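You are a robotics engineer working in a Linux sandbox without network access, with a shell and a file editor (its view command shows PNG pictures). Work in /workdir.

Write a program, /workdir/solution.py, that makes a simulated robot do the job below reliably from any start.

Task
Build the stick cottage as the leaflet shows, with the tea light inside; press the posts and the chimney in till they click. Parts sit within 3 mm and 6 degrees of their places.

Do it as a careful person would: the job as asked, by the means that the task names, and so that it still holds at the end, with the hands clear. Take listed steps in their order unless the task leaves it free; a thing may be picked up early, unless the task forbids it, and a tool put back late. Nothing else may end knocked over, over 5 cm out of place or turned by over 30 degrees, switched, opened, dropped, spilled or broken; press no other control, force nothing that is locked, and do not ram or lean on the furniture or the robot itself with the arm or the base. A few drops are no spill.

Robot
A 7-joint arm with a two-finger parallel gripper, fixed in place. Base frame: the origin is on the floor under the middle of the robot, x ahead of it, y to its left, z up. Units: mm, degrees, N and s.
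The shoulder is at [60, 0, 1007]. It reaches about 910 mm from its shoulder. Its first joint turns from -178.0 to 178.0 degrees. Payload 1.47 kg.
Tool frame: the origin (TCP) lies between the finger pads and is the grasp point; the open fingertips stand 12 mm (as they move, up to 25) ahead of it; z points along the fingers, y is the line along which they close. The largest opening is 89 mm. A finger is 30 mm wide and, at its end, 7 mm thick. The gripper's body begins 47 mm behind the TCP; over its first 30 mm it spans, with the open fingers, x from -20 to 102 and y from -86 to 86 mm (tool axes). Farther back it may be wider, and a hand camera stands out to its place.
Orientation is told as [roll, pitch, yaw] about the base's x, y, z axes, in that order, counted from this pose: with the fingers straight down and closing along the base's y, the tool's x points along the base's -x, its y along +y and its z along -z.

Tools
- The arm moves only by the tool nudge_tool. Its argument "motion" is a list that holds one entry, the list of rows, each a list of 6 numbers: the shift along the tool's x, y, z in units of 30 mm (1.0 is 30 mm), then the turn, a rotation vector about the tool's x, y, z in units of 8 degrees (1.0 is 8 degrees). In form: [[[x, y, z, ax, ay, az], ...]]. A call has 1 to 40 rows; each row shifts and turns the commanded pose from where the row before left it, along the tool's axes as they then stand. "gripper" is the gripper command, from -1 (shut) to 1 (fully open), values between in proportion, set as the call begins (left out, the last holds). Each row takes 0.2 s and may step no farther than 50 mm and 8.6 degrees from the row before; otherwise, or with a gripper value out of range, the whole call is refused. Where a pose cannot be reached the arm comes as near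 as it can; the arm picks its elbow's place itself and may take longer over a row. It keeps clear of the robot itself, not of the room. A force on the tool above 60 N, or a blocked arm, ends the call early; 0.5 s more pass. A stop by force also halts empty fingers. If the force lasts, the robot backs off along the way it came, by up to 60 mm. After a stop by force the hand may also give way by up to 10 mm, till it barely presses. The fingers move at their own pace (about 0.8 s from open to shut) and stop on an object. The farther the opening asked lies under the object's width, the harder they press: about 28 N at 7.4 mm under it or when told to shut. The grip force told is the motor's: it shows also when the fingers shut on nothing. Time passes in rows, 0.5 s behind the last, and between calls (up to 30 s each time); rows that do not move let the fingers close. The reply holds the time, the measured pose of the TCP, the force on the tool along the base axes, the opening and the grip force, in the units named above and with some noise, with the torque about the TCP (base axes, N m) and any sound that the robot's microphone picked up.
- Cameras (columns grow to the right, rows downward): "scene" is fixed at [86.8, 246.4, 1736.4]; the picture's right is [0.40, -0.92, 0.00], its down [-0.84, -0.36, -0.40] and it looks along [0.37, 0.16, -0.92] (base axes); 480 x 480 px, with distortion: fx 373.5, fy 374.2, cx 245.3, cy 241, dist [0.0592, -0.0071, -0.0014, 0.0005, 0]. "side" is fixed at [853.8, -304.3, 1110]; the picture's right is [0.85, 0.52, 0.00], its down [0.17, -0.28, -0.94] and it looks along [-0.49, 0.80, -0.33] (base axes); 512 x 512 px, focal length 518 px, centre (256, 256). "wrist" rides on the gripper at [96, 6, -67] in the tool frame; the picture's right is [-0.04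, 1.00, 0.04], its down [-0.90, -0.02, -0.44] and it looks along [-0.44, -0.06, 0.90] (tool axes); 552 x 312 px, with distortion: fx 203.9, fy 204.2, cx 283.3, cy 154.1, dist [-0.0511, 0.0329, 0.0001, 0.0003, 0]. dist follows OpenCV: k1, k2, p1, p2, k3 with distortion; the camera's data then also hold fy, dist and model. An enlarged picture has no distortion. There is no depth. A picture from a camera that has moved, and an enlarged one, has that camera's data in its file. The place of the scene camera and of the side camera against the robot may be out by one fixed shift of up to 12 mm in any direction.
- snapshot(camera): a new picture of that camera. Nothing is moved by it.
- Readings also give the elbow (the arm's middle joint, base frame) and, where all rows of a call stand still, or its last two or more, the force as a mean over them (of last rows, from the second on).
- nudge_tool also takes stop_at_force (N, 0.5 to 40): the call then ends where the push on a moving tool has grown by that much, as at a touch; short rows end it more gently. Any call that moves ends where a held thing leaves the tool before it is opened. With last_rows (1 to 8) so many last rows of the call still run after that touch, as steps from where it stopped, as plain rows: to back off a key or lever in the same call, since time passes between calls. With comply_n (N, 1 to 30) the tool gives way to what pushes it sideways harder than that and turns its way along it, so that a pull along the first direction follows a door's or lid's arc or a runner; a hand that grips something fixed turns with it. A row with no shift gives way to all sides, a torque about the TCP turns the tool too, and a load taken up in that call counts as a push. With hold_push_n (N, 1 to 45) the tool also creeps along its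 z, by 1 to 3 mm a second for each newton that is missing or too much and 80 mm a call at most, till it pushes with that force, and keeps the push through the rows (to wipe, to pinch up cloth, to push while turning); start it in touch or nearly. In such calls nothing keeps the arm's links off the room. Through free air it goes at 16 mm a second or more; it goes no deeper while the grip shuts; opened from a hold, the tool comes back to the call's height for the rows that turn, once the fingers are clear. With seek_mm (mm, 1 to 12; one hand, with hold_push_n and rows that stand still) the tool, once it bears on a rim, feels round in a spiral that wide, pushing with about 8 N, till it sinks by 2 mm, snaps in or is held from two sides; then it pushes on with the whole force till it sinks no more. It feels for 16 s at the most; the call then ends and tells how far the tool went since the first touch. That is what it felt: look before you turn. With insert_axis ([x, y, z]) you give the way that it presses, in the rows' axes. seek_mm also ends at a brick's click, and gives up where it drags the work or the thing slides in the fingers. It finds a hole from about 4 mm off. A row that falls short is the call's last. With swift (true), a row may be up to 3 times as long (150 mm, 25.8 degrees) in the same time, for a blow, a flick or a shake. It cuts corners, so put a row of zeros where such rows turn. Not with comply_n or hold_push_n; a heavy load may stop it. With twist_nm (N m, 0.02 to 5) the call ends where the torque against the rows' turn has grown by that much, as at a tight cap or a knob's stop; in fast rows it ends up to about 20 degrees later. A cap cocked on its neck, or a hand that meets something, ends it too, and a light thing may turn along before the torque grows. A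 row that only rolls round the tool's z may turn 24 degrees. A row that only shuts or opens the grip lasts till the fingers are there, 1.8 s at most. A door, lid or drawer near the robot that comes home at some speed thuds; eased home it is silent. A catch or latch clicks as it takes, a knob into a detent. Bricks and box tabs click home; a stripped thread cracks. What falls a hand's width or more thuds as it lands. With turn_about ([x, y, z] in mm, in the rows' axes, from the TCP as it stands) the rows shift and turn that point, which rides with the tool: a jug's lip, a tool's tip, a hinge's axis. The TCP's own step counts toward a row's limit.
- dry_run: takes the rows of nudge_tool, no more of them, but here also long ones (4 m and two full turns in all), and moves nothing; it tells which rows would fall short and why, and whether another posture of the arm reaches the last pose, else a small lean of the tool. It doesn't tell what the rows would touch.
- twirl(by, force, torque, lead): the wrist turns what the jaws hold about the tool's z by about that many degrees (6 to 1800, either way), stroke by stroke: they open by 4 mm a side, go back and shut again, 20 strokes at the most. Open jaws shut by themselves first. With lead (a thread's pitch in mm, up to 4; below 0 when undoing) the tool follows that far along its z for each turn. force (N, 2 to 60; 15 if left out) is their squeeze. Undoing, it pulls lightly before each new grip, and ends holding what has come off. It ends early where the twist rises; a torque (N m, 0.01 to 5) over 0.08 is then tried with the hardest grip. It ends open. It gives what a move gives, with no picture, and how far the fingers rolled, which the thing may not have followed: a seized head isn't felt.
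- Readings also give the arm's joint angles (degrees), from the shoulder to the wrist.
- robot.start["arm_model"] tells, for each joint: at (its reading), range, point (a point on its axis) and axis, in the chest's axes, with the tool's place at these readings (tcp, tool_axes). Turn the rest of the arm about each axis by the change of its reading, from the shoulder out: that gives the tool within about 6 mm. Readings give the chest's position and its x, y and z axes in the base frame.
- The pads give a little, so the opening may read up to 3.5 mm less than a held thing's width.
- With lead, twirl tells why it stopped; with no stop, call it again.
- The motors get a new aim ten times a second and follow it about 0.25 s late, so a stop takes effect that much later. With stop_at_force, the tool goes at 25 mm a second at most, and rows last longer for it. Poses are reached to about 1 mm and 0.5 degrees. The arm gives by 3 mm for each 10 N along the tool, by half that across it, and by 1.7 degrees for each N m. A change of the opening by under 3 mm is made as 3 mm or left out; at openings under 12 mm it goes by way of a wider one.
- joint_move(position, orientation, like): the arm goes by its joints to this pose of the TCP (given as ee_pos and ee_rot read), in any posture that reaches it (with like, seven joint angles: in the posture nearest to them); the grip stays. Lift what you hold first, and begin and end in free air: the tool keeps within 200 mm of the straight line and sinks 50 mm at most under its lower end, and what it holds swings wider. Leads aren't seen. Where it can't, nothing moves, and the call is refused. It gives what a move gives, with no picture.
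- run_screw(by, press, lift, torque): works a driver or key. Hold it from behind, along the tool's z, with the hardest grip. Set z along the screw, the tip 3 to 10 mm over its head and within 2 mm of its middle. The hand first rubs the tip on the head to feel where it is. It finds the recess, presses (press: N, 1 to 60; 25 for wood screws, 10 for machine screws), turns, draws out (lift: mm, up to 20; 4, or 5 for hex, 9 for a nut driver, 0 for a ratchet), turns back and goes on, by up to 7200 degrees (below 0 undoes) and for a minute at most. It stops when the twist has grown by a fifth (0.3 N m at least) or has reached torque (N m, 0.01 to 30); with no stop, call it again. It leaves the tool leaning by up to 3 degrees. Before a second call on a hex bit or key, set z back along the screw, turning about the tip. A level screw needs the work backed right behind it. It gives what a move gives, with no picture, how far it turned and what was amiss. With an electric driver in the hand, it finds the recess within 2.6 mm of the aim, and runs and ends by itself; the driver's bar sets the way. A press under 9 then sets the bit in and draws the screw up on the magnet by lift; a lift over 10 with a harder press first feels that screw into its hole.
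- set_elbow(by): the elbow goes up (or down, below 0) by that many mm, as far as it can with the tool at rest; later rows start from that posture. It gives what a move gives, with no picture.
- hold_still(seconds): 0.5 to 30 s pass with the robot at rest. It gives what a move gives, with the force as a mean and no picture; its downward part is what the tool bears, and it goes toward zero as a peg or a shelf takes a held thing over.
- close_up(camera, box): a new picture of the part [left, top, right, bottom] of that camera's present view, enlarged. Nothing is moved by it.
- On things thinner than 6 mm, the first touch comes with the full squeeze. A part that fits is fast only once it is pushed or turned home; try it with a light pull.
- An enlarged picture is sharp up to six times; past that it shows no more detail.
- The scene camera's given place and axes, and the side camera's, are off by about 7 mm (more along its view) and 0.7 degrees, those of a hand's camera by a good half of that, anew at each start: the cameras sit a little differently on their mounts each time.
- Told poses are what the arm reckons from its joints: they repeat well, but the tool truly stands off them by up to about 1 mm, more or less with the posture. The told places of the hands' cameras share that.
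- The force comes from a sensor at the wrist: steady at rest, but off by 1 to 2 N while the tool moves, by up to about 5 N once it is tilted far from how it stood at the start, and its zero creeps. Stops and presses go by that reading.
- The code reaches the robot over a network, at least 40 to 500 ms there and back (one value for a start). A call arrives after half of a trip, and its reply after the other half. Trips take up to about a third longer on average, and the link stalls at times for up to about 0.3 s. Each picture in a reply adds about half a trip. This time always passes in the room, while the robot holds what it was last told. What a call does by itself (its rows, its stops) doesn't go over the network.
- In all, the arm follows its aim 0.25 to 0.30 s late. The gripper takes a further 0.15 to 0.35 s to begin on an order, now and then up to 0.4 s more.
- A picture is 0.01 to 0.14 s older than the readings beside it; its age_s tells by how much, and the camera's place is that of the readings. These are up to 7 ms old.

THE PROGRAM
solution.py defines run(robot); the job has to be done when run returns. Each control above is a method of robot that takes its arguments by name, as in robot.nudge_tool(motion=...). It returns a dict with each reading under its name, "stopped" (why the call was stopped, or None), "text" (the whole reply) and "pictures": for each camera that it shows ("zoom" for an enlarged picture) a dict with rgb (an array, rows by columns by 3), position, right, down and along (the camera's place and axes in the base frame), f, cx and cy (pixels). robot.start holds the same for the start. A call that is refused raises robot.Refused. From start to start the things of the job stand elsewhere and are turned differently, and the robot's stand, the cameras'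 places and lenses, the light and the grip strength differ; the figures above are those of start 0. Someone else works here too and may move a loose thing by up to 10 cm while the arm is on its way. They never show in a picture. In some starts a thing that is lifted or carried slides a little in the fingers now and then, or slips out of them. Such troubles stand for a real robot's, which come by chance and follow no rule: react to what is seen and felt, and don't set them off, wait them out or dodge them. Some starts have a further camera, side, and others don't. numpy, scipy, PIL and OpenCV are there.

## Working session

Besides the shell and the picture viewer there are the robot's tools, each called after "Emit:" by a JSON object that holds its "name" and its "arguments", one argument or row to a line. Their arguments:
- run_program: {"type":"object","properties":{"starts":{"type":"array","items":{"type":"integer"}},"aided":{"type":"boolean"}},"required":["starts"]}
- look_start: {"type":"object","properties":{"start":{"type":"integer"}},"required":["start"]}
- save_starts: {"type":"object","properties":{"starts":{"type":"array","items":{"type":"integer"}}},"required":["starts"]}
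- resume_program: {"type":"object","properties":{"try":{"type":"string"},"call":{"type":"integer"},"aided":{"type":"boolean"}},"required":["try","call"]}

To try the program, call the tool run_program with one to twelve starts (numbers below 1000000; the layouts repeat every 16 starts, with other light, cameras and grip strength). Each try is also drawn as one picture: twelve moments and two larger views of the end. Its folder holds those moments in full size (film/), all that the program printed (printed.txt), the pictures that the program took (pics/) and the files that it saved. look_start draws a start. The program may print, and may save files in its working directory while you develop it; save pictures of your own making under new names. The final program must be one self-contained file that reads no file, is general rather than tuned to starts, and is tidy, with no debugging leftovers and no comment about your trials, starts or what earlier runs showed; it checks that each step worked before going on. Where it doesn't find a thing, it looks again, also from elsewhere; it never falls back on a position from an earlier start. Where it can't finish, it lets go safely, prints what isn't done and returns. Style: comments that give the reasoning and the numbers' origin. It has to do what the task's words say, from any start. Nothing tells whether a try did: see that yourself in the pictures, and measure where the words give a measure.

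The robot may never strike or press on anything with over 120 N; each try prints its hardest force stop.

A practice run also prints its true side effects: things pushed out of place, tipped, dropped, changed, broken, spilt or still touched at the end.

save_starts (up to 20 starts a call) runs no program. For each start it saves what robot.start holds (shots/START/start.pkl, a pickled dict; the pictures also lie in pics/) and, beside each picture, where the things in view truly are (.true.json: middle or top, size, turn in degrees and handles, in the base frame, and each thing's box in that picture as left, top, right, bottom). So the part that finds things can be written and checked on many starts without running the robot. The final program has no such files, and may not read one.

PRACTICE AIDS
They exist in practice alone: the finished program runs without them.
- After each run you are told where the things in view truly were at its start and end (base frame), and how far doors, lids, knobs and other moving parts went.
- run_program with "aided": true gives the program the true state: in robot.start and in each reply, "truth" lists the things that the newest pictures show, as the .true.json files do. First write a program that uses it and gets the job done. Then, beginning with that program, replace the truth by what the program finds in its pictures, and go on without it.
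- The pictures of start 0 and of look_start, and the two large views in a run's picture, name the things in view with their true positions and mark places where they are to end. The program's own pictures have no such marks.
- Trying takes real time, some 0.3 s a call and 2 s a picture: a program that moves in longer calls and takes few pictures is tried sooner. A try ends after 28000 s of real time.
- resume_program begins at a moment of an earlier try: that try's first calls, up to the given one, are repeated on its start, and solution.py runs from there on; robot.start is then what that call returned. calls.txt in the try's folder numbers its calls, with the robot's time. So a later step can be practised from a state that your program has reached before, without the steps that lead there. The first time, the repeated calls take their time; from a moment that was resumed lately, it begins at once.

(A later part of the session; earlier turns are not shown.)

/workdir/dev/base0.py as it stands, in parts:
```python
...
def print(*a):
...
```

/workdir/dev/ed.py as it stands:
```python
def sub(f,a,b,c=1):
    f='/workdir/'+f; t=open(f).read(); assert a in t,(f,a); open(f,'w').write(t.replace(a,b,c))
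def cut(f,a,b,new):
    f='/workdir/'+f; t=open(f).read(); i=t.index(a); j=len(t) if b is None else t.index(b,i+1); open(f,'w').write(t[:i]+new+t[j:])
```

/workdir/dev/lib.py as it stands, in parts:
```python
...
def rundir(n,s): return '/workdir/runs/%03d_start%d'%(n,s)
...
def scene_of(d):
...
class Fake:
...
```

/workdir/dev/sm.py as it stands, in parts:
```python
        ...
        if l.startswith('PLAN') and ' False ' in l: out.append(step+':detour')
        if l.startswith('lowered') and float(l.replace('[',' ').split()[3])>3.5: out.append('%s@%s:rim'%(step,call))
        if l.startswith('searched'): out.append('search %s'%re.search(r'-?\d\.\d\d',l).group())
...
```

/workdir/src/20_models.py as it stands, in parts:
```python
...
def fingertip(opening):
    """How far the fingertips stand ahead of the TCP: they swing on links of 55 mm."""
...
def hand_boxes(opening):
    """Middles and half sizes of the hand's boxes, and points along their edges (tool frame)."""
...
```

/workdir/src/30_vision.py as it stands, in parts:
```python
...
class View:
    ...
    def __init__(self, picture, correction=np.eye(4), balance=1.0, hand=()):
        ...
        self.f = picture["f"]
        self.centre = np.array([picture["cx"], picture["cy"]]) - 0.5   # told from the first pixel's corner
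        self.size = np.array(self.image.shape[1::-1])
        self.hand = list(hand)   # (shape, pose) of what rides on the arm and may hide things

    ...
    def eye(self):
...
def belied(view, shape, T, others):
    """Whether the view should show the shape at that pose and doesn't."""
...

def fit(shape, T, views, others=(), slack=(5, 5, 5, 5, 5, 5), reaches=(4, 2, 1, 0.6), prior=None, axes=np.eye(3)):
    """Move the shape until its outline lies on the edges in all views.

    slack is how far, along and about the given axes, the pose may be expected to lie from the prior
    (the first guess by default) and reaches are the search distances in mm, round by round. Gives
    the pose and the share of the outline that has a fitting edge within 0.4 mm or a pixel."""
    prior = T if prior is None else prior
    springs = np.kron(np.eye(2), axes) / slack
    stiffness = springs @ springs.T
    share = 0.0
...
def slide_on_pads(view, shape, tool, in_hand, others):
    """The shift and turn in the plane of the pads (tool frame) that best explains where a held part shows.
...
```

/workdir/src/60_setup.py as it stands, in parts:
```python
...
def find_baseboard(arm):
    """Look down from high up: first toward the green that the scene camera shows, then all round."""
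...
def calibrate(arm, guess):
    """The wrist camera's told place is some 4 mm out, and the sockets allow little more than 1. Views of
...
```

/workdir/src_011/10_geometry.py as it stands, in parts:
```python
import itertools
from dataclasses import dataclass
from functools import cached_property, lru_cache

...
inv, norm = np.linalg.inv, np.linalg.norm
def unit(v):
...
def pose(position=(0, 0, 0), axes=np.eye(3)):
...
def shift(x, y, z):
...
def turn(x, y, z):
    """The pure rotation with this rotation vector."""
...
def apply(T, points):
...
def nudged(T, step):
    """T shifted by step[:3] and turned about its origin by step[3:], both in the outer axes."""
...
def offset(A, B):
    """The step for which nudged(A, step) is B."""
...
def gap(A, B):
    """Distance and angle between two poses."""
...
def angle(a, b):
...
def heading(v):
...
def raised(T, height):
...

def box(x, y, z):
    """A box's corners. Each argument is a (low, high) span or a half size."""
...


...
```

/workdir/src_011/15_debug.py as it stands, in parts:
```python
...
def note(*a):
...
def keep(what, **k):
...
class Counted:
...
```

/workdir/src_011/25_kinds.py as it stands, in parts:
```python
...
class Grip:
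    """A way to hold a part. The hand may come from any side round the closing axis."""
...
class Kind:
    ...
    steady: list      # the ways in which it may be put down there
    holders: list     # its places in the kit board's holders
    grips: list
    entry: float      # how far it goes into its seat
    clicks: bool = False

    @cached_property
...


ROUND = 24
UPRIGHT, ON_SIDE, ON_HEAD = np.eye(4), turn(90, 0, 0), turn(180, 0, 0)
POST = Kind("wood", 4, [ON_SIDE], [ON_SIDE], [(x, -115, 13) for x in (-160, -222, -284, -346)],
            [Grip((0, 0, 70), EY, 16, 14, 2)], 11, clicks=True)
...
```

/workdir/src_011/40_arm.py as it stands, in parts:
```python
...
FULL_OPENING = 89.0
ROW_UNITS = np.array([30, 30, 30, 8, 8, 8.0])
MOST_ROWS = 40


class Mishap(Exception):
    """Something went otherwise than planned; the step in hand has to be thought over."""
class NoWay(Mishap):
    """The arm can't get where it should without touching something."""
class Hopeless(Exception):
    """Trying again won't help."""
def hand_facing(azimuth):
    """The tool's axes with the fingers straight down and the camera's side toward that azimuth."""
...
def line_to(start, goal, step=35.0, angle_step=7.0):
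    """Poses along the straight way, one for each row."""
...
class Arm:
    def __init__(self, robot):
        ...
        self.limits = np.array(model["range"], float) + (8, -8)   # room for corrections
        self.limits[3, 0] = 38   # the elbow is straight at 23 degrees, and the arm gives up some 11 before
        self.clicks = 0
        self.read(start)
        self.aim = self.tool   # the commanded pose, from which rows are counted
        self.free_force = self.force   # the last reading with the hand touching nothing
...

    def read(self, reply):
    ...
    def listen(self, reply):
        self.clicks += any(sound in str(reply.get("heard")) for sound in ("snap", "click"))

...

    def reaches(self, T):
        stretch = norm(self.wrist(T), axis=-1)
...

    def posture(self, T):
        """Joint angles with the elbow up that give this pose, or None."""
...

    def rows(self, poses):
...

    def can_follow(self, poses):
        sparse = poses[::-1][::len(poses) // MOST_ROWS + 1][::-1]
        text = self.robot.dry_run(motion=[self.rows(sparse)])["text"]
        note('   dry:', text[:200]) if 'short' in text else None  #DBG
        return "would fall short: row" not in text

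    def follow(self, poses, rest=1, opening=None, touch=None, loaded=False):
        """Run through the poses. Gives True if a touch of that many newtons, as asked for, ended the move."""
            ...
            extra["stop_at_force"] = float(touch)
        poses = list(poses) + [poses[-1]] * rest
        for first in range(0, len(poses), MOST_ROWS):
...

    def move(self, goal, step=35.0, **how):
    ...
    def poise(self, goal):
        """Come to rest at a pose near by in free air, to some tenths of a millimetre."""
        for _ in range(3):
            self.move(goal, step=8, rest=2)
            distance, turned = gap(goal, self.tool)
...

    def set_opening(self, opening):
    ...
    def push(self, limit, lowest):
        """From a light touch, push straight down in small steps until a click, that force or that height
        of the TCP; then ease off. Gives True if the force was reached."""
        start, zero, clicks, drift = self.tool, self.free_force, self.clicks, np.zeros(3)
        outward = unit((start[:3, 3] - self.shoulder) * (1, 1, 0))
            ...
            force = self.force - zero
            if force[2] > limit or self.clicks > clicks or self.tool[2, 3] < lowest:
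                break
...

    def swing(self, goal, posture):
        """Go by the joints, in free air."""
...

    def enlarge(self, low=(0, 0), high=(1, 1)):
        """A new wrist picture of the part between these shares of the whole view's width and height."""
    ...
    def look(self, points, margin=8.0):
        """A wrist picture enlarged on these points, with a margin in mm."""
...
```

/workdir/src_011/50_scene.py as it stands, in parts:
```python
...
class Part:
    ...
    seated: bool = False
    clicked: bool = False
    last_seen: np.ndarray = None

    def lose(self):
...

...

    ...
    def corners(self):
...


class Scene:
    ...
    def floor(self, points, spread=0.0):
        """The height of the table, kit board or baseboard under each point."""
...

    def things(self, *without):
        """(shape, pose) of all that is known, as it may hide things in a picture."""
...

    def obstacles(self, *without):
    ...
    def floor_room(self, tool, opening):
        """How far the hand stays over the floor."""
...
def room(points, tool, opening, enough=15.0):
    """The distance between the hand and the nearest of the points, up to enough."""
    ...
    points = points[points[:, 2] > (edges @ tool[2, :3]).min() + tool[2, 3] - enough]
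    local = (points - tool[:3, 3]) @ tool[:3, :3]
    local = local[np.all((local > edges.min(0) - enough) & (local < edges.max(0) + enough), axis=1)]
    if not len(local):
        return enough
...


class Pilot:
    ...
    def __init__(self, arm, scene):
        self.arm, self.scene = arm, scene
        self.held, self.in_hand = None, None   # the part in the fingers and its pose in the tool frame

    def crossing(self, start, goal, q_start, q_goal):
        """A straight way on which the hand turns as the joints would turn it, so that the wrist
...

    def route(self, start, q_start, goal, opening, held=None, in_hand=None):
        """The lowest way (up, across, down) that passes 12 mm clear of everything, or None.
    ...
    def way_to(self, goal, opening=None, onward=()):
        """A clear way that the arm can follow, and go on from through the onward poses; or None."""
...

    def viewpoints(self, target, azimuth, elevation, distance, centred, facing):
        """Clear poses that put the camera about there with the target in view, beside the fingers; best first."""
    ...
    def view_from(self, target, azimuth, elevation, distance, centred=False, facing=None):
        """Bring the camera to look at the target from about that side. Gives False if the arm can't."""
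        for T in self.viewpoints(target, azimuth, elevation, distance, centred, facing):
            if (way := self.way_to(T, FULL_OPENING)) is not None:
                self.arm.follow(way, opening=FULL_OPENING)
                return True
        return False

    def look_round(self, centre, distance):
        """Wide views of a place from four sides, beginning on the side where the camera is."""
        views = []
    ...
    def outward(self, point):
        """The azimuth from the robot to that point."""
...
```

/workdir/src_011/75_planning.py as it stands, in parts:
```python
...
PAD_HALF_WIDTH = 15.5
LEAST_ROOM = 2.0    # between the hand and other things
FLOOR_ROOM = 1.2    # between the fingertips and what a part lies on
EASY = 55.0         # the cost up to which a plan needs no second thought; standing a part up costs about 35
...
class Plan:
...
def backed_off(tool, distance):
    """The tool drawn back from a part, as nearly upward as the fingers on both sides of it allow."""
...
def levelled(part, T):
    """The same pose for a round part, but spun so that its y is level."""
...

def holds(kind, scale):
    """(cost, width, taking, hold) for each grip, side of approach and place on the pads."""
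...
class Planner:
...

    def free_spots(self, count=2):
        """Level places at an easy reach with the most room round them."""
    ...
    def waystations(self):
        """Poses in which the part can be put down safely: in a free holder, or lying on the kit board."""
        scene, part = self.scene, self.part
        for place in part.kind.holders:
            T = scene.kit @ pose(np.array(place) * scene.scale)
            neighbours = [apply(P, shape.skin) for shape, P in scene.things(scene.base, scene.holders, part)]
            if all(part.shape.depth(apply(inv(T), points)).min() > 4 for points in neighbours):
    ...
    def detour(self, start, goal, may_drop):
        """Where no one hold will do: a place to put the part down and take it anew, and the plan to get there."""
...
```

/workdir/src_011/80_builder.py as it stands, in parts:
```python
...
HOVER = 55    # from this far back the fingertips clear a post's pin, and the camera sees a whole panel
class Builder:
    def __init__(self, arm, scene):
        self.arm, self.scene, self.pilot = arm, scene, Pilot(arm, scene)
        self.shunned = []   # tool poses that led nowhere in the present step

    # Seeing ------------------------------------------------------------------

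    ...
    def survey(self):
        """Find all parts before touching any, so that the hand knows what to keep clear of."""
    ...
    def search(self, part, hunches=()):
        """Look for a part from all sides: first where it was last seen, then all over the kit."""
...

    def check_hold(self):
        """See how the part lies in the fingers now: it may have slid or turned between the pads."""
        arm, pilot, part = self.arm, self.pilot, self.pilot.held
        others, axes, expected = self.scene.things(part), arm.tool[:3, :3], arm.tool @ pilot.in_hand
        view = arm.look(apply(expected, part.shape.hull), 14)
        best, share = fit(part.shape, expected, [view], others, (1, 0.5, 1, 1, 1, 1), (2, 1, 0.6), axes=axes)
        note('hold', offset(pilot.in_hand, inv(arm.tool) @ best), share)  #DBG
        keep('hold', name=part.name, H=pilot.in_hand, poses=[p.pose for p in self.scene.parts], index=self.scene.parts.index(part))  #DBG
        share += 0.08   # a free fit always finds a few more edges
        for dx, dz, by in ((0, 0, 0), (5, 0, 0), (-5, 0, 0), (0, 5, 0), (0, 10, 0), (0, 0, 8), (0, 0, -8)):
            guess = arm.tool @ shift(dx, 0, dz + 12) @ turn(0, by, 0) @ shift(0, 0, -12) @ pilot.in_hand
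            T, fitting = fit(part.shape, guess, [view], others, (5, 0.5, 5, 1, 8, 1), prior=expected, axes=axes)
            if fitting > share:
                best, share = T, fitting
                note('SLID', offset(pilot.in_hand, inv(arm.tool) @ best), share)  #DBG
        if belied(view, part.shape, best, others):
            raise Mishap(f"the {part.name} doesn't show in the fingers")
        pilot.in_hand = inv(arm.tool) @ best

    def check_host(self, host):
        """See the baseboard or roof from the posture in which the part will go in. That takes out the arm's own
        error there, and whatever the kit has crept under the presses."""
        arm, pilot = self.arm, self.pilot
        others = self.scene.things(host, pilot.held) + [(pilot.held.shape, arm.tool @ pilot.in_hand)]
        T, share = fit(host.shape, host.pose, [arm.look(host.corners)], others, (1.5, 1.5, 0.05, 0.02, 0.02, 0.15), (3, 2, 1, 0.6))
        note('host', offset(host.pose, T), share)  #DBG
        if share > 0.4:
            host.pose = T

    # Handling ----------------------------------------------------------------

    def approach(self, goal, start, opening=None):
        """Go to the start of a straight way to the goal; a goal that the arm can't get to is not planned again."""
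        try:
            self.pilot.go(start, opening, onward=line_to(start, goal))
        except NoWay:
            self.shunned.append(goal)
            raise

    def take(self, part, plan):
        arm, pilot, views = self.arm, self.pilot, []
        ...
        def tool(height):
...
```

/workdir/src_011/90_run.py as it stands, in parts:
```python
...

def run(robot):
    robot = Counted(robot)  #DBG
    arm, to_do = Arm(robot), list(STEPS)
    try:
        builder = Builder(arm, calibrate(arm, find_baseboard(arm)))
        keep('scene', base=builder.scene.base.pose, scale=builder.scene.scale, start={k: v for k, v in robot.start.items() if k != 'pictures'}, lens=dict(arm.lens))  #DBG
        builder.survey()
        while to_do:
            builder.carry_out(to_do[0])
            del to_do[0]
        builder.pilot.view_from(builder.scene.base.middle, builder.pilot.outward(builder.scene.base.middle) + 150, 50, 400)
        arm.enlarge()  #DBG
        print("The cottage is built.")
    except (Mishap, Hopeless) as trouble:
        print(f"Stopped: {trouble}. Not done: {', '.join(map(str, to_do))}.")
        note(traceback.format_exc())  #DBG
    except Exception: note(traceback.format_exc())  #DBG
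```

```bash
cd /workdir && export OMP_NUM_THREADS=1 OPENBLAS_NUM_THREADS=1 && python3 - <<'E'
import sys; sys.path.insert(0,'dev')
from ed import *
f='src/40_arm.py'
sub(f,"MOST_ROWS = 40\n","MOST_ROWS = 40\nARM_LENGTH = 642.0   # from the shoulder to the wrist's pivot, with the elbow 4 degrees from where the arm gives up\n")
sub(f,"self.limits[3, 0] = 38   # the elbow is straight at 23 degrees, and the arm gives up some 11 before","self.limits[3, 0] = 35   # the elbow is straight at 23 degrees, and the arm gives up some 11 before")
sub(f,"        self.clicks = 0\n","        self.clicks = 0\n        self.held, self.in_hand = None, None   # the part in the fingers and its pose in the tool frame\n")
cut(f,"    def reaches(self, T):","    def posture",'''    def stretch(self, T):
        """The least distance from the shoulder to the wrist's pivot."""
        wrist, axis = self.wrist(T), T[..., :3, 2]
        return np.hypot(np.sum(wrist * axis, axis=-1), norm(np.cross(wrist, axis), axis=-1) - 76)

    def reaches(self, T):
        return (norm(self.wrist(T), axis=-1) > 260) & (self.stretch(T) < ARM_LENGTH + 4)

    def eased(self, T, in_hand):
        """The pose, leant toward the shoulder by as little as brings it within reach. The foot of the part
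        in the hand, or else the fingertips, stay in place."""
        centre = apply(T, (0, 0, 25) if in_hand is None else in_hand[:3, 3])
        for _ in range(8):
            if (excess := self.stretch(T) - ARM_LENGTH) < 0.1:
                break
            lever = self.shoulder + self.wrist(T) - centre
            lean = unit(np.cross(lever, self.shoulder - centre)) * min(np.degrees(excess / norm(lever)), 3)
            T = pose(centre) @ turn(*lean) @ pose(-centre) @ T
        return T

''')
sub(f,'''    def can_follow(self, poses):
        sparse = poses[::-1][::len(poses) // MOST_ROWS + 1][::-1]
        text = self.robot.dry_run(motion=[self.rows(sparse)])["text"]
        note('   dry:', text[:200]) if 'short' in text else None  #DBG
        return "would fall short: row" not in text
''','''    def dry_run(self, poses):
        sparse = [self.eased(T, self.in_hand) for T in poses[::-1][::len(poses) // MOST_ROWS + 1][::-1]]
        text = self.robot.dry_run(motion=[self.rows(sparse)])["text"]
        note('   dry:', text[:200]) if 'short' in text else None  #DBG
        return text

    def can_follow(self, poses):
        return "would fall short: row" not in self.dry_run(poses)

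    def can_assume(self, T):
        """Whether some posture gives this pose without the arm meeting the robot's body."""
        verdict = self.dry_run([T])
        return "would fall short: row" not in verdict or "another posture" in verdict
''')
sub(f,"poses = list(poses) + [poses[-1]] * rest","poses = [self.eased(T, self.in_hand) for T in poses + poses[-1:] * rest]")
sub(f,'''        for _ in range(3):
            self.move(goal, step=8, rest=2)''','''        goal = self.eased(goal, self.in_hand)
        for _ in range(3):
            self.move(goal, step=8, rest=2)''')
sub(f,"    def swing(self, goal, posture):",'''    def raise_elbow(self):
        """The elbow drifts sideways from move to move, and all plans take it to be up."""
        if abs(self.joints[2]) > 20:
            self.read(self.robot.set_elbow(by=400))
            self.aim = self.tool

    def swing(self, goal, posture):''')

f='src/50_scene.py'
sub(f,"        self.held, self.in_hand = None, None   # the part in the fingers and its pose in the tool frame\n","")
cut(f,"    def route(self","    def viewpoints",'''    def routes(self, goal, opening):
        """Ways (up, across, down) that pass 12 mm clear of everything, from the lowest on.
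        Carrying low keeps a fall short, should the part slip out."""
        arm, scene, start, held = self.arm, self.scene, self.arm.aim, self.arm.held
        points = scene.obstacles(held)
        tree = cKDTree(points) if held else None
        distance, turned = gap(start, raised(goal, start[2, 3] - goal[2, 3]))
        ceiling = scene.ceiling(held) + 4 if distance > 25 or turned > 15 else -np.inf

        def clear(T, margin):
            T = arm.eased(T, arm.in_hand)
            hand = apply(T, hand_boxes(round(opening))[2])
            if hand[:, 2].min() < ceiling or scene.floor_room(T, opening) < margin or room(points, T, opening) < margin:
                return False
            if not held:
                return True
            skin = apply(T @ arm.in_hand, held.shape.skin[::3])
            return (np.min(skin[:, 2] - np.maximum(scene.floor(skin, spread=margin) + 0.6 * margin, ceiling)) > 0
                    and tree.query(skin, distance_upper_bound=margin)[0].min() > 0.8 * margin)

        def column_clear(T, top):
            return all(room(points, raised(T, h), opening) > 1.5 for h in np.arange(12, top - T[2, 3], 12))

        level = max(start[2, 3], goal[2, 3])
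        highest = max(level, scene.levels[0] + 380)
        while level <= highest:
            a, b = raised(start, level - start[2, 3]), raised(goal, level - goal[2, 3])
            level += 15
            if not (clear(a, 10) and clear(b, 10)) or (q := arm.posture(arm.eased(b, arm.in_hand))) is None:
                continue
            across = self.crossing(a, b, arm.joints, q)
            dense = [T for p, q in zip([a] + across, across) for T in line_to(p, q, 12, 4)]
            if all(clear(T, 12) for T in dense[:-1]) and column_clear(start, a[2, 3]) and column_clear(goal, b[2, 3]):
                yield line_to(start, a) + across + line_to(b, goal, 30)
                level += 60

    def try_to_go(self, goal, opening=None, onward=()):
        """Take a clear way that the arm can follow, and go on from through the onward poses, if there is one."""
        arm = self.arm
        arm.raise_elbow()
        for way in self.routes(goal, max(arm.opening, opening or 0)):
            if arm.can_follow(way + list(onward)):
                arm.follow(way, opening=opening)
                return True
        note('   no route')  #DBG
        return False

    def go(self, goal, opening=None, onward=()):
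        """Move to a pose in free air; the fingers take the opening on the way."""
        if not self.try_to_go(goal, opening, onward):
            self.go_round(goal)
            if not self.try_to_go(goal, opening, onward):
                raise NoWay("there is no clear way for the arm")

    def go_round(self, goal):
        """Take up the goal's posture by the joints, high over the kit and at an easy reach."""
        arm = self.arm

        def aloft(T):
            for reach in (450, 550, 380, 620):
                spot = arm.shoulder + reach * unit(arm.wrist(T) * (1, 1, 0)) + 247 * T[:3, 2]
                high = pose((*spot[:2], self.scene.levels[0] + 340), T[:3, :3])
                if (q := arm.posture(high)) is not None:
                    return high, q
            raise NoWay("there is no clear way for the arm")

        if arm.aim[2, 3] < self.scene.levels[0] + 320 and not self.try_to_go(aloft(arm.aim)[0]):
            raise NoWay("there is no clear way up for the arm")
        arm.swing(*aloft(goal))

''')
sub(f,'''        for T in self.viewpoints(target, azimuth, elevation, distance, centred, facing):
            if (way := self.way_to(T, FULL_OPENING)) is not None:
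                self.arm.follow(way, opening=FULL_OPENING)
                return True
        return False
''','''        for T in self.viewpoints(target, azimuth, elevation, distance, centred, facing):
            with suppress(Mishap):
                if abs(self.arm.joints[2]) > 80:   # the shoulder has turned over, which raising the elbow can't undo
                    self.go_round(T)
                if self.try_to_go(T, FULL_OPENING):
                    return True
        return False
''')
sub('src/10_geometry.py',"import itertools\n","import itertools\nfrom contextlib import suppress\n")
E
```

```text
(no output)
```

```bash
cd /workdir && export OMP_NUM_THREADS=1 OPENBLAS_NUM_THREADS=1 && python3 - <<'E'
import sys; sys.path.insert(0,'dev')
from ed import *
f='src/75_planning.py'
sub(f,"LEAST_ROOM = 2.0 ","LEAST_ROOM = 1.2 ")
cut(f,"def holds(kind, scale):","    def free_spots",'''@lru_cache(maxsize=2)
def holds(part, scale):
    """Arrays of cost, width, askew, taking and hold, with a row for each grip, side of approach and place on the pads."""
    rows = []
    for grip, swing in itertools.product(part.kind.grips, range(-165, 181, 15)):
        ahead = turn(*grip.axis * swing)[:3, :3] @ (EY if grip.axis[2] else -UP)
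        centred = pose(np.array(grip.anchor) * scale, np.c_[np.cross(grip.axis, ahead), grip.axis, ahead])
        width = grip.width * scale
        for bite, inset, side in itertools.product({grip.bite, 8, 5, 3, grip.least}, (PAD_HALF_WIDTH, 11, 8, 5, 3), (1, -1)):
            if grip.least <= bite <= grip.bite and inset >= grip.least and (side == 1 or inset < PAD_HALF_WIDTH):
                cost = grip.cost + 30 * (1 / max(bite, 2) - 1 / grip.bite) + 30 * (1 / inset - 1 / PAD_HALF_WIDTH)
                on_pads = shift(side * (PAD_HALF_WIDTH - inset), 0, bite - fingertip(width))
                for askew in range(-grip.askew, grip.askew + 1, 3) if bite == grip.bite else [0]:
                    rows.append((cost + 1.5 * abs(askew), width, askew, centred @ turn(askew, 0, 0) @ on_pads, centred @ on_pads))
    return [np.array(column) for column in zip(*rows)]


def slant(tool):
    return np.degrees(np.arccos(np.clip(-tool[..., 2, 2], -1, 1)))


def slant_cost(tool):
    """A hand that lies nearly flat brings the wrist close to the table and to the robot's stand."""
    return slant(tool) ** 2 / 150 + 0.7 * np.maximum(slant(tool) - 60, 0)


def strain(joints):
    """A cost for a wrist turned near its end or near straight, and for an elbow near straight or folded."""
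    return (0.2 * max(0, abs(joints[6]) - 135) + 0.3 * max(0, 20 - joints[5])
            + 0.3 * max(0, 55 - joints[3], joints[3] - 150))


class Planner:
    def __init__(self, arm, scene, part, shunned=()):
        self.arm, self.scene, self.part = arm, scene, part
        self.shunned = shunned   # tool poses that have been tried in vain
        self.points = scene.obstacles(part)
        self.spins = np.array(part.kind.spins)
        self.berths, self.postures = {}, {}

    def berth(self, tool, width, spare):
        """If the hand has room at this pose to open and to leave upward: (cost, opening)."""
        if (key := (tool.round(1).tobytes(), spare)) in self.berths:
            return self.berths[key]
        options = []
        if (self.scene.floor_room(tool, width) >= FLOOR_ROOM
                and not any(distance < 25 and turned < 12 for distance, turned in (gap(tool, T) for T in self.shunned))):
            near = self.points[np.all(np.abs(self.points - tool[:3, 3] + 110 * tool[:3, 2]) < 230, axis=1)]
            for play in (2, 3, 0.7 * spare, spare):   # on each side of the part
                opening = np.clip(width + 2 * play, 12, FULL_OPENING)   # the fingers get to less than 12 mm only by way of more
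                if self.scene.floor_room(tool, opening) < FLOOR_ROOM or room(near, tool, opening, 3) < LEAST_ROOM:
                    break
                free = min(room(near, backed_off(tool, d), opening, 8) for d in (0, 10, 20, 35, 55, 80))
                if free < LEAST_ROOM:
                    break
                options.append((40 * (1 / free - 1 / 8) + 40 * (1 / play - 1 / spare), opening))
        return self.berths.setdefault(key, min(options, default=None))

    def posture(self, tool, hold):
        """Joint angles for this pose if the arm can also lift the part from there, or None. Far out it has to lean
        for that: a groove's 0.6 mm of play allow 0.7 degrees at the bottom and 4 at its mouth."""
        if (key := tool.round(1).tobytes()) not in self.postures:
            for height, lean in ((130, 12), (self.part.kind.entry, 4), (0, 0.7)):
                T = self.arm.eased(raised(tool, height), inv(hold))
                self.postures[key] = self.arm.posture(T) if gap(T, tool)[1] <= lean else None
                if self.postures[key] is None:
                    break
        return self.postures[key]

    def plan(self, start, goal, may_drop, dearest=np.inf):
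        """The cheapest way to bring the part from one pose to another in one hold, or None.
        An upright hand, a full bite, room all round and joints far from their ends are cheap."""
        starts, goals = levelled(self.part, start) @ self.spins, levelled(self.part, goal) @ self.spins
        costs, widths, askews, takings, holdings = holds(self.part, self.scene.scale)
        picks, places = starts @ takings[:, None], goals @ holdings[:, None]
        can_pick = (slant(picks) < 80) & (np.abs(picks[..., 2, 1]) < 0.55) & self.arm.reaches(picks)
        can_place = (slant(places) < 92) & (np.abs(places[..., 2, 1]) < 0.2) & self.arm.reaches(places)
        if self.scene.in_holder(self.part, start):   # there it can't turn to the pads
            can_pick[np.abs(askews) > 3] = False
        least = costs + sum(np.where(can, slant_cost(T), np.inf).min(1) for can, T in ((can_pick, picks), (can_place, places)))
        best, drops = None, [short for short in (0, 1.5, 3, 6, 12, 24, 48) if short <= may_drop]
        for i in np.argsort(least):
            if least[i] >= dearest - 2:
                break
            width, taking, hold = widths[i], takings[i], holdings[i]
            takes = [(T, *berth) for T in picks[i, can_pick[i]] if (berth := self.berth(T, width, 9))]
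            if not takes or room(self.part.shape.skin, hold, width + 8, 2) < 1:   # the part itself may be in the way
                continue
            puts = []
            for end in goals[can_place[i]]:
                for short in drops:
                    if berth := self.berth(raised(end @ hold, short), width, 5):
                        puts.append((end, short, *berth))
                        break
            for (T, take_cost, approach), (end, short, put_cost, release) in itertools.product(takes, puts):
                total = costs[i] + slant_cost(T) + slant_cost(end @ hold) + take_cost + put_cost + 3 * np.sqrt(short)
                if total > dearest or (q := self.posture(T, hold)) is None or (p := self.posture(end @ hold, hold)) is None:
                    continue
                total += strain(q) + strain(p) + np.abs(q - p).max() / 60
                if total < dearest:
                    spun, dearest = inv(start) @ T @ inv(taking), total
                    best = Plan(spun @ taking, spun @ hold, approach, width, inv(goal) @ end @ inv(spun), short, release, total)
        return best

''')
sub(f,'''        for place in part.kind.holders:
            T = scene.kit @ pose(np.array(place) * scene.scale)
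''','''        for T in scene.holder_poses(part):
''')
sub('src/50_scene.py',"    def things(self, *without):",'''    def holder_poses(self, part):
        return [self.kit @ pose(T[:3, 3] * self.scale, T[:3, :3]) for T in part.kind.holders]

    def in_holder(self, part, T):
        return any(norm((T - H)[:3, 3]) < 6 and min(gap(T @ spin, H)[1] for spin in part.kind.spins) < 8
                   for H in self.holder_poses(part))

    def things(self, *without):''')
f='src/25_kinds.py'
sub(f,"    holders: list     # its places in","    holders: list     # its poses in")
cut(f,'POST = Kind(',None,'''POST = Kind("wood", 4, [ON_SIDE], [ON_SIDE], [shift(x, -115, 13) for x in (-160, -222, -284, -346)],
            [*(Grip((0, 0, z), EY, 16, 14, 2, cost=(70 - z) / 5) for z in range(70, 0, -15)),
             Grip((0, 0, -7), EY, 10, 3, 2, cost=20)], 11, clicks=True)
LIGHT = Kind("white", ROUND, [ON_SIDE, turn(136, 0, 0)], [UPRIGHT, ON_SIDE], [], [Grip((0, 0, 16), EY, 35, 6, 1)], 8)
ROOF = Kind("red", 2, [ON_SIDE, turn(0, 135, 0)], [UPRIGHT], [], [Grip((0, 0, 64), EX, 14, 5, 1)], 9)
CHIMNEY = Kind("orange", ROUND, [turn(85, 0, 0), ON_HEAD], [turn(85, 0, 0)], [],
               [Grip((0, 0, 21), EY, 19, 12, 2)], 9, clicks=True)
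FENCE = Kind("white", 2, [ON_SIDE], [ON_SIDE], [shift(365, y, 0) for y in (-90, 10)],
             [Grip((0, 0, 33), EY, 4, 8, 2, askew=12), Grip((0, 0, 32), EX, 60, 8, 0.5, cost=30)], 12)


def panel_kind(colour):
    # Between the battens and over the window and door, the faces are flat.
    return Kind(colour, 2, [ON_SIDE], [], [shift(x, y, 0) for x in (-200, -350) for y in (0, 110)],
                [Grip((0, 0, 71), EY, 2.4, 10, 4, askew=24)], 84)


''')
E
cat > dev/plans.py <<'E'
import sys; sys.path.insert(0,'/workdir/dev')
from lib import *
def seats(sc):
    s=sc.scale; B=lambda x,y,z=0,yaw=0: sc.base.pose@shift(x*s,y*s,z*s)@turn(0,0,yaw)
    return [('post',B(*a)) for a in SOCKETS]+[('tea light',B(0,28,-8)),('plain wall',B(0,88)),('window panel',B(60,28,0,90)),('window panel',B(-60,28,0,90)),('door panel',B(0,-32)),('roof',B(0,28,83.5)),('chimney',B(0,28,154))]+[('fence',B(*a,-12)) for a in SLOTS]
def load(a):
    n,s=map(int,a.split(':')); d=rundir(n,s); sc=scene_of(d)
    for p,T in zip(sc.parts,pickle.load(open('/workdir/st/%d_%d.pkl'%(n,s),'rb'))): p.pose=T
    return Arm(Fake(d)),sc
def tell(pl,a,b): return 'NONE' if pl is None else 'c%.0f %.0f/%.0f'%(pl.cost,slant(a@pl.taking),slant(b@pl.spin@pl.hold))+(' s%.0f'%pl.short if pl.short else '')+(' k%.0f'%gap(pl.taking,pl.hold)[1] if gap(pl.taking,pl.hold)[1]>1 else '')+(' END' if pl.width>50 else '')
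if __name__=='__main__':
  for a in sys.argv[1:]:
    arm,sc=load(a); out=[]
    for name,seat in seats(sc):
        p=min([p for p in sc.parts if p.name==name and not p.seated],key=lambda p:gap(p.pose,seat)[0]); t0=time.time(); P=Planner(arm,sc,p)
        pl=P.plan(p.pose,seat,p.kind.entry-6,EASY); o=tell(pl,p.pose,seat)
        if pl is None:
            dt=P.detour(p.pose,seat,p.kind.entry-6); o='DETOUR %s'%(dt and tell(dt[1],p.pose,dt[0]))
            if dt is None: o+=' '+tell(P.plan(p.pose,seat,p.kind.entry-6),p.pose,seat)
        if pl is None or pl.cost>8: out.append('%s %s'%(name[:2],o)+(' %.0fs'%(time.time()-t0) if time.time()-t0>2 else ''))
        p.pose=seat; p.seated=True
    print(a,'|'.join(out),flush=True)
E
(python3 dev/det.py 10:1 10:3 10:10 10:12 9:18 9:16 2>&1 | tail -7; python3 dev/plans.py 10:1 10:3 10:10 10:12 9:18 9:16) & python3 dev/plans.py 11:0 11:4 11:5 11:6 11:7 11:8 11:9 11:11 11:13 11:14 11:15; wait
```

```text
11:0 wi c35 15/0 k18|ch c41 45/45|fe c32 30/30 5s|fe c34 30/30 7s
11:4 pl c15 15/15 k3|wi c52 45/45 k3|ch DETOUR c7 5/5 8s|fe c29 30/30 6s|fe c28 30/30 4s
11:5 wi c24 30/30|ch c54 39/45|fe c34 45/45 7s|fe c35 45/45 7s
11:6 wi c26 30/30 k3|ch DETOUR c7 0/5 4s|fe c32 30/30 6s|fe c34 45/45 6s
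11:7 te c15 20/15 11s|ch c50 40/45 3s|fe c34 45/45 6s|fe c35 45/45 7s
10:1 25s 208MB ro 0.43 BAD(7.0 y-0 t1/0)|pl 0.73|wi 0.70|wi 0.65|do 0.74|ch 0.71|te 0.83|po 0.79|po 0.77|po 0.79|po 0.77|fe 0.76|fe 0.79
10:3 18s 264MB ro 0.83|pl 0.87|wi 0.79|wi 0.78|do 0.76|ch 0.87|te 0.79|po 0.84|po 0.81|po 0.79|po 0.77|fe 0.77|fe 0.82
10:10 20s 264MB ro 0.76|pl 0.80|wi 0.76|wi 0.67|do 0.75|ch 0.84|te 0.75|po 0.80|po 0.78|po 0.75|po 0.73|fe 0.77|fe 0.68
10:12 19s 275MB ro 0.85|pl 0.83|wi 0.79|wi 0.75|do 0.83|ch 0.88|te 0.84|po 0.86|po 0.82|po 0.77|po 0.73|fe 0.81|fe 0.71
9:18 8s 275MB roof NONE|pl 0.79|wi 0.77|wi 0.71|do 0.68|ch 0.23 BAD(657.6 y-3 t5/180)|te 0.46 BAD(460.8 y-5 t3/0)|po 0.81|po 0.73|po 0.74|po 0.62 BAD(2.5 y1 t180/0)|fe 0.31 BAD(553.0 y-16 t88/0)|fe 0.36 BAD(665.2 y-16 t22/0)
9:16 20s 275MB ro 0.71|pl 0.72|wi 0.76|wi 0.70|do 0.83|ch 0.80|te 0.66|po 0.84|po 0.71|po 0.69|po 0.71|fe 0.70|fe 0.75
11:8 ch DETOUR c7 5/5 5s|fe c31 30/30 4s|fe c32 30/30 6s
10:1 ch c44 25/60|fe c31 30/30 7s|fe c31 30/30 6s
11:9 wi c28 30/30 k3|ch c26 17/45|fe c28 31/30 4s|fe c28 30/30 5s
10:3 ch DETOUR c25 5/5 19s|fe c33 30/30 6s|fe c33 30/30 6s
11:11 te c8 5/15 s2 9s|pl c8 15/15|wi c32 30/30 k3|ch c53 39/45 3s|fe c30 30/30 5s|fe c31 30/30 6s
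10:10 ch c35 40/45|fe c33 45/45 6s|fe c35 45/45 6s
11:13 ch c37 42/45|fe c35 45/45 7s|fe c35 44/45 5s
10:12 ch c38 40/45|fe c29 30/30 4s|fe c30 30/30 6s
11:14 ch c38 40/45|fe c34 45/45 5s|fe c34 45/45 6s
11:15 wi c12 15/15 k3|ch c36 40/45|fe c28 30/30 5s|fe c30 30/30 4sTraceback (most recent call last):
  File "/workdir/dev/plans.py", line 15, in <module>
    p=min([p for p in sc.parts if p.name==name and not p.seated],key=lambda p:gap(p.pose,seat)[0]); t0=time.time(); P=Planner(arm,sc,p)
  File "/workdir/dev/plans.py", line 15, in <lambda>
    p=min([p for p in sc.parts if p.name==name and not p.seated],key=lambda p:gap(p.pose,seat)[0]); t0=time.time(); P=Planner(arm,sc,p)
                                                                              ~~~^^^^^^^^^^^^^
  File "/workdir/src/10_geometry.py", line 60, in gap
    step = offset(A, B)
  File "/workdir/src/10_geometry.py", line 55, in offset
    return np.r_[B[:3, 3] - A[:3, 3], rotvec(B[:3, :3] @ A[:3, :3].T)]
                            ~^^^^^^^
TypeError: 'NoneType' object is not subscriptable
```

```bash
cd /workdir && export OMP_NUM_THREADS=1 OPENBLAS_NUM_THREADS=1 && python3 - <<'E'
import sys; sys.path.insert(0,'dev')
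from ed import *
f='src/80_builder.py'
sub(f,"        self.shunned = []   # tool poses that led nowhere in the present step\n","""        self.shunned = []     # tool poses that led nowhere in the present step
        self.grasped = None   # how the held part lay in the tool frame when the fingers closed
""")
cut(f,"    def check_hold(self):",None,'''    def check_hold(self):
        """See how the part lies in the fingers now: it may have tipped, slid or turned between the pads."""
        arm, part = self.arm, self.arm.held
        others, expected = self.scene.things(part), arm.tool @ self.grasped
        view = arm.look(apply(expected, part.shape.hull), 14)
        keep('hold', name=part.name, H=self.grasped, poses=[p.pose for p in self.scene.parts], index=self.scene.parts.index(part))  #DBG
        T, _ = fit(part.shape, expected, [view], others, (0.05, 0.5, 0.05, 1.5, 0.05, 1.5), (2, 1, 0.6), axes=arm.tool[:3, :3])
        in_hand = slide_on_pads(view, part.shape, arm.tool, inv(arm.tool) @ T, others) @ inv(arm.tool) @ T
        note('SLID' if gap(self.grasped, in_hand)[0] > 2 else 'hold', offset(self.grasped, in_hand))  #DBG
        if belied(view, part.shape, arm.tool @ in_hand, others):
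            raise Mishap(f"the {part.name} doesn't show in the fingers")
        arm.in_hand = in_hand

    def check_host(self, host):
        """See the baseboard or roof from the posture in which the part will go in. That takes out the arm's own
        error there, and whatever the kit has crept under the presses."""
        arm = self.arm
        others = self.scene.things(host, arm.held) + [(arm.held.shape, arm.tool @ arm.in_hand)]
        T, share = fit(host.shape, host.pose, [arm.look(host.corners)], others, (1.5, 1.5, 0.05, 0.02, 0.02, 0.15), (3, 2, 1, 0.6))
        note('host', offset(host.pose, T), share)  #DBG
        if share > 0.4:
            host.pose = T

    # Handling ----------------------------------------------------------------

    def approach(self, goal, start, opening=None):
        """Go to the start of a straight way to the goal; a goal that the arm can't get to is not planned again."""
        try:
            self.pilot.go(start, opening, onward=line_to(start, goal))
        except NoWay:
            self.shunned.append(goal)
            raise

    def take(self, part, plan):
        arm, views = self.arm, []
        pick = part.pose @ plan.taking
        self.approach(pick, backed_off(pick, HOVER), plan.approach)
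        self.confirm(part, views)
        pick = part.pose @ plan.taking
        arm.move(backed_off(pick, 40), rest=0)
        if arm.move(pick, step=5, touch=5) and gap(arm.tool, pick)[0] > 3:
            part.lose()
            raise Mishap(f"the hand met something on its way to the {part.name}")
        self.confirm(part, views)   # someone may have moved it meanwhile
        # Closing centres the part and turns it to the pads; in their plane it stays as it was seen.
        miss = offset(np.eye(4), inv(part.pose @ plan.taking) @ arm.tool) * (1, 0, 1, 0, 1, 0)
        arm.set_opening(0)
        # A part taken askew may turn all the way only once it is off the ground.
        if not max(1, plan.width - 4.5) < arm.opening < plan.width + 4 + 0.3 * gap(plan.taking, plan.hold)[1]:
            part.lose()
            arm.set_opening(plan.approach)
            raise Mishap(f"the fingers didn't close on the {part.name}")
        self.grasped = inv(plan.hold @ nudged(np.eye(4), miss))
        arm.held, arm.in_hand = part, self.grasped
        if arm.move(raised(arm.aim, max(30, part.kind.entry + 4)), step=5, touch=15):
            self.shunned.append(pick)
            self.let_go(plan.approach)
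            raise Mishap(f"the {part.name} doesn't come free")
        arm.clicked = False

    def lower(self, tool, entry):
        """Go down to this pose, easing over chamfers and through tight grooves. Gives how far short the tool ends."""
        arm, foot = self.arm, self.arm.in_hand[:3, 3]

        def short():
            return apply(arm.tool, foot) - apply(tool, foot)

        for _ in range(12):
            inside = short()[2] < entry - 10   # grooves rub with up to 4 N
            if not arm.move(shift(*short()[:2], -2) @ tool, step=4 if inside else 2.5, touch=7 if inside else 3):
                break
            if short()[2] < 2.5 or arm.push(6, arm.tool[2, 3] - 3) or short()[2] < 2.5:
                break
        note('lowered', short())  #DBG
        return short()[2]

    def put(self, plan, host, seat, press=False):
        """Set the held part into a seat on the host, and let go."""
        arm, part = self.arm, self.arm.held
        entry = part.kind.entry * self.scene.scale

        def tool(height):
            return raised(host.pose @ seat @ plan.spin @ inv(arm.in_hand), height)

        self.approach(tool(plan.short), tool(entry + 22))
        # If it doesn't go in where it is seen to belong, try round about: most of all along the pads.
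        for along, across in ((0, 0), (0, 0), (1.6, 0), (-1.6, 0), (0, 1.5), (0, -1.5), (3.5, 0), (-3.5, 0)):
            self.check_hold()
            arm.move(tool(entry + 8), step=8)
            self.check_host(host)
            aside = pose(unit(np.cross(arm.tool[:3, 1], UP)) * along + arm.tool[:3, 1] * across)
            arm.poise(aside @ tool(entry + 3))
            short = self.lower(tool(plan.short), entry - plan.short)
            if short < 3.5:
                if press and not plan.short:
                    arm.push(30, arm.tool[2, 3] - 2.5)   # the click takes 1.2 mm; more is the part sliding in the fingers
                return self.let_go(plan.release, host.pose @ seat @ plan.spin)
            # A part that jams well inside rights itself once it is let go; pulling at it would lift the baseboard.
            if short + plan.short < entry - 20 or arm.move(raised(arm.aim, entry + 22 - short - plan.short), step=5, touch=5):
                return self.let_go(plan.release)
        self.shunned.append(tool(plan.short))
        raise Mishap(f"the {part.name} doesn't go in")

    def let_go(self, opening, expected=None):
        """Open the fingers, draw back and see how the part has settled."""
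        arm, part, views = self.arm, self.arm.held, []
        part.pose = arm.tool @ arm.in_hand if expected is None else expected
        arm.held = arm.in_hand = None
        arm.set_opening(opening)
        views.append(arm.look(part.corners))
        arm.move(backed_off(arm.aim, HOVER), step=12)
        self.confirm(part, views, (1, 1, 3, 2, 2, 3))

    def press_home(self, part):
        """Press a part that stands proud in its seat from above, with the fingertips."""
        arm, scene = self.arm, self.scene
        height, opening = part.kind.crown
        top, points = apply(part.pose, (0, 0, height * scene.scale)), scene.obstacles(part)
        options = []
        for side in range(0, 360, 90) if part.kind.folds > 2 else (90, 270):   # across a thin part, not along it
            T = pose(top + fingertip(opening) * UP, hand_facing(heading(part.pose[:3, 0]) + side))
            if room(points, T, opening) > 2 and (q := arm.posture(arm.eased(T, None))) is not None:
                options.append((strain(q) + np.abs(q - arm.joints).max() / 60, side, T))
        if not options:
            return False
        T = min(options)[2]
        self.approach(T, raised(T, 25))
        arm.set_opening(opening)
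        arm.poise(raised(T, 12))
        if arm.move(raised(T, -part.kind.entry), step=2.5, touch=3 if part.kind.clicks else 8) and part.kind.clicks:
            arm.clicked = arm.push(50, arm.tool[2, 3] - 6) or arm.clicked   # no push fit takes over 42 N
        part.pose = raised(part.pose, arm.tool[2, 3] - T[2, 3])
        arm.move(raised(arm.aim, HOVER), step=12)
        self.confirm(part, [], (1, 1, 3, 2, 2, 3))
        return True

    def bring(self, part, host, seat):
        """Move the part to its seat, or, where no single hold will do, to where it can be taken anew."""
        scene, goal = self.scene, host.pose @ seat
        planner = Planner(self.arm, scene, part, self.shunned)
        may_drop = part.kind.entry - 6   # it is guided once it is 6 mm in
        keep('plan', index=scene.parts.index(part), poses=[p.pose for p in scene.parts], seated=[p.seated for p in scene.parts], goal=goal, base=scene.base.pose, n=getattr(self.arm.robot, 'n', 0), shunned=self.shunned)  #DBG
        plan, direct = planner.plan(part.pose, goal, may_drop, EASY), True
        if plan is None and (detour := planner.detour(part.pose, goal, may_drop)) is not None:
            host, seat, plan, direct = scene.holders, inv(scene.holders.pose) @ detour[0], detour[1], False
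        if (plan := plan or planner.plan(part.pose, goal, may_drop)) is None:
            raise Hopeless(f"there is no way to take the {part.name} as it lies")
        note('PLAN', part.name, direct, plan.cost, 'slant', float(slant(part.pose @ plan.taking)), float(slant(host.pose @ seat @ plan.spin @ plan.hold)), 'askew', gap(plan.taking, plan.hold)[1], 'short', plan.short, 'w', plan.width)  #DBG
        for T in (part.pose @ plan.taking, host.pose @ seat @ plan.spin @ plan.hold):
            if not self.arm.can_assume(T):
                self.shunned.append(T)
                raise NoWay("the arm would meet the robot's body")
        self.take(part, plan)
        self.put(plan, host, seat, press=direct and part.kind.clicks)

    def recover(self):
        """After a mishap: get the fingers empty without dropping anything, and the hand clear."""
        arm, part = self.arm, self.arm.held
        if part is not None:
            arm.follow([arm.aim], rest=3)   # on nothing, the fingers will have shut by now
            if arm.opening > 1:
                return self.lay_down()
            part.pose, arm.held, arm.in_hand = arm.tool @ arm.in_hand, None, None
            part.lose()
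        if self.scene.floor_room(arm.tool, arm.opening) < 130:
            arm.move(backed_off(arm.aim, HOVER), step=12)

    def lay_down(self):
        """Put the held part down gently: at a waystation if this hold allows one, else as it hangs, on a free spot."""
        arm, part = self.arm, self.arm.held
        planner = Planner(arm, self.scene, part)
        options = []
        for station, spin in itertools.product(planner.waystations(), part.kind.spins):
            T = station @ spin @ inv(arm.in_hand)
            if (slant(T) < 80 and (berth := planner.berth(T, arm.opening, 5))
                    and (q := planner.posture(T, inv(arm.in_hand))) is not None):
                options.append((slant_cost(T) + berth[0] + strain(q), len(options), T, berth[1]))
        hanging = apply(arm.tool @ arm.in_hand, part.shape.hull)
        options = [option[2:] for option in sorted(options)[:4]]
        options += [(pose(at - (*hanging.mean(0)[:2], hanging[:, 2].min())) @ arm.tool, arm.opening + 12)
                    for at in planner.free_spots()]
        for T, opening in options:
            with suppress(NoWay):
                self.approach(T, raised(T, 40))
                arm.poise(raised(T, 25))
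                arm.move(raised(T, -15), step=3, touch=3)
                return self.let_go(opening)
        arm.move(raised(arm.aim, self.scene.levels[0] - hanging[:, 2].min()), step=5, touch=4)
        return self.let_go(arm.opening + 12)

    # Steps -------------------------------------------------------------------

    def proud(self, part, goal):
        """How far the part stands up out of its seat; infinite if it isn't in it. The task allows 3 mm and
        6 degrees, of which a little is left for the measurement."""
        miss = part.middle - apply(goal, part.shape.middle)
        turned = angle(part.pose[:3, 2], goal[:3, 2])
        if part.kind.folds != ROUND:
            turned = min(gap(part.pose, goal @ spin)[1] for spin in part.kind.spins)
        note('sits', miss, float(turned)) if norm(miss[:2]) < 20 else None  #DBG
        return miss[2] if norm(miss[:2]) < 2.7 and turned < 5 and miss[2] < part.kind.entry - 3 else np.inf

    def carry_out(self, step):
        arm, scene, self.shunned = self.arm, self.scene, []
        host = next(p for p in (scene.base, *scene.parts) if p.name == step.host)
        seat = pose(np.array(step.place) * scene.scale) @ turn(0, 0, step.yaw)
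        part = min((p for p in scene.parts if p.name == step.part and not p.seated),
                   key=lambda p: gap(p.pose, host.pose @ seat)[0])
        note('STEP', step.part)  #DBG
        arm.clicked = pressed = False
        for _ in range(14):
            try:
                if arm.held is not None or part.pose is None:
                    self.recover()
                if part.pose is None:
                    self.search(part, [host.pose @ seat, part.last_seen])
                proud = self.proud(part, host.pose @ seat)
                if proud < 2 and (arm.clicked or not part.kind.clicks):
                    part.seated = True
                    return
                pressed = proud < np.inf and not pressed   # where pressing hasn't helped, it is taken out again
                if not (pressed and self.press_home(part)):
                    self.bring(part, host, seat)
            except Mishap as mishap:
                print(f"{step}: {mishap}; trying again")
                note('MISHAP', mishap)  #DBG
        raise Hopeless(f"the {part.name} won't go into its place")


''')
f='src/40_arm.py'
sub(f,"        self.clicks = 0\n","        self.clicked = False   # set by any click that the microphone picks up\n")
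sub(f,"self.clicks += any(","self.clicked |= any(")
sub(f,"start, zero, clicks, drift = self.tool, self.free_force, self.clicks, np.zeros(3)","start, zero, drift = self.tool, self.free_force, np.zeros(3)")
sub(f,"self.clicks > clicks","self.clicked")
sub('src/50_scene.py',"    clicked: bool = False\n","")
f='src/25_kinds.py'
sub(f,"    clicks: bool = False\n","    crown: tuple      # the height at which, and the opening with which, the fingertips can press on it\n    clicks: bool = False\n")
sub(f,"11, clicks=True","11, (84, 6), clicks=True")
sub(f,"6, 1)], 8)","6, 1)], 8, (20, 16))")
sub(f,"5, 1)], 9)","5, 1)], 9, (71, 0))")
sub(f,"9, clicks=True","9, (25, 0), clicks=True")
sub(f,"cost=30)], 12)","cost=30)], 12, (47, 12))")
sub(f,"askew=24)], 84)","askew=24)], 84, (79.2, 0))")
f='src/30_vision.py'
sub(f,"prior=None, axes","axes")
sub(f,'''from the prior
    (the first guess by default) and reaches''','''from the first
    guess, and reaches''')
sub(f,"    prior = T if prior is None else prior\n","    prior = T\n")
f='src/90_run.py'
cut(f,"def run(robot):",None,'''def run(robot):
    robot = Counted(robot)  #DBG
    arm, builder, to_do = Arm(robot), None, list(STEPS)
    try:
        builder = Builder(arm, calibrate(arm, find_baseboard(arm)))
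        keep('scene', base=builder.scene.base.pose, scale=builder.scene.scale, start={k: v for k, v in robot.start.items() if k != 'pictures'}, lens=dict(arm.lens))  #DBG
        builder.survey()
        while to_do:
            builder.carry_out(to_do[0])
            del to_do[0]
        builder.pilot.view_from(builder.scene.base.middle, builder.pilot.outward(builder.scene.base.middle) + 150, 50, 400)
        arm.enlarge()  #DBG
        print("The cottage is built.")
    except (Mishap, Hopeless, robot.Refused) as trouble:
        note(traceback.format_exc())  #DBG
        if builder is not None:
            with suppress(Mishap, robot.Refused):
                builder.recover()
        print(f"Stopped: {trouble}. Not done: {', '.join(map(str, to_do))}.")
    except Exception: note(traceback.format_exc())  #DBG
''')
open('src/15_debug.py','a').write('''import builtins
def print(*a, **k):
    if _LOG is None or 'trying again' not in str(a[0]): builtins.print(*([str(a[0])[:90]] if _LOG else a), **k)
''')
E
sed -i "s/l.replace('\[',' ').split()\[3\]/l.replace('[',' ').replace(']',' ').split()[3]/" dev/sm.py; python3 build.py; python3 -m pyflakes solution.py 2>&1 | head; python3 -m cProfile -s tottime dev/plans.py 11:7 | head -16
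```

```text
1862 lines
python3.13: No module named pyflakes
11:7 te c15 20/15 12s|ch c50 40/45 4s|fe c34 45/45 7s|fe c35 45/45 7s
         12020510 function calls (11979481 primitive calls) in 32.088 seconds

   Ordered by: internal time

   ncalls  tottime  percall  cumtime  percall filename:lineno(function)
   710667    9.220    0.000    9.220    0.000 {method 'reduce' of 'numpy.ufunc' objects}
   105460    8.796    0.000   17.416    0.000 50_scene.py:86(room)
    17978    1.977    0.000   25.927    0.001 75_planning.py:77(berth)
    36542    1.216    0.000    1.216    0.000 {built-in method numpy._core._multiarray_umath.c_einsum}
    30939    0.899    0.000    2.992    0.000 50_scene.py:48(floor)
    94755    0.772    0.000    0.789    0.000 10_geometry.py:44(apply)
    11520    0.644    0.000    1.362    0.000 40_arm.py:68(chain)
   127887    0.585    0.000    0.585    0.000 {Rodrigues}
   281621    0.411    0.000    0.556    0.000 _twodim_base_impl.py:176(eye)
    85902    0.373    0.000    1.318    0.000 75_planning.py:23(backed_off)
```

```bash
cd /workdir && export OMP_NUM_THREADS=1 OPENBLAS_NUM_THREADS=1 && python3 - <<'E'
import sys; sys.path.insert(0,'dev')
from ed import *
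sub('src/10_geometry.py',"def box(x, y, z):",'''def between(points, low, high):
    """Those of the points that lie in the box with these corners."""
    return points[cv2.inRange(points[None], low, high)[0] > 0] if len(points) else points


def box(x, y, z):''')
sub('src/50_scene.py',"""    local = (points - tool[:3, 3]) @ tool[:3, :3]
    local = local[np.all((local > edges.min(0) - enough) & (local < edges.max(0) + enough), axis=1)]
""","""    local = between((points - tool[:3, 3]) @ tool[:3, :3], (middles - halves).min(0) - enough, (middles + halves).max(0) + enough)
""")
sub('src/75_planning.py',"near = self.points[np.all(np.abs(self.points - tool[:3, 3] + 110 * tool[:3, 2]) < 230, axis=1)]",
"""hand = apply(tool, hand_boxes(round(FULL_OPENING))[2])
            near = between(self.points, hand.min(0) - 25, hand.max(0) + 25)""")
E
time python3 dev/plans.py 11:7; python3 build.py
```

```text
11:7 te c15 20/15 6s|ch c50 40/45|fe c34 45/45 3s|fe c35 45/45 3s
1867 lines
real	0m15.973s
user	0m15.703s
sys	0m0.067s
```

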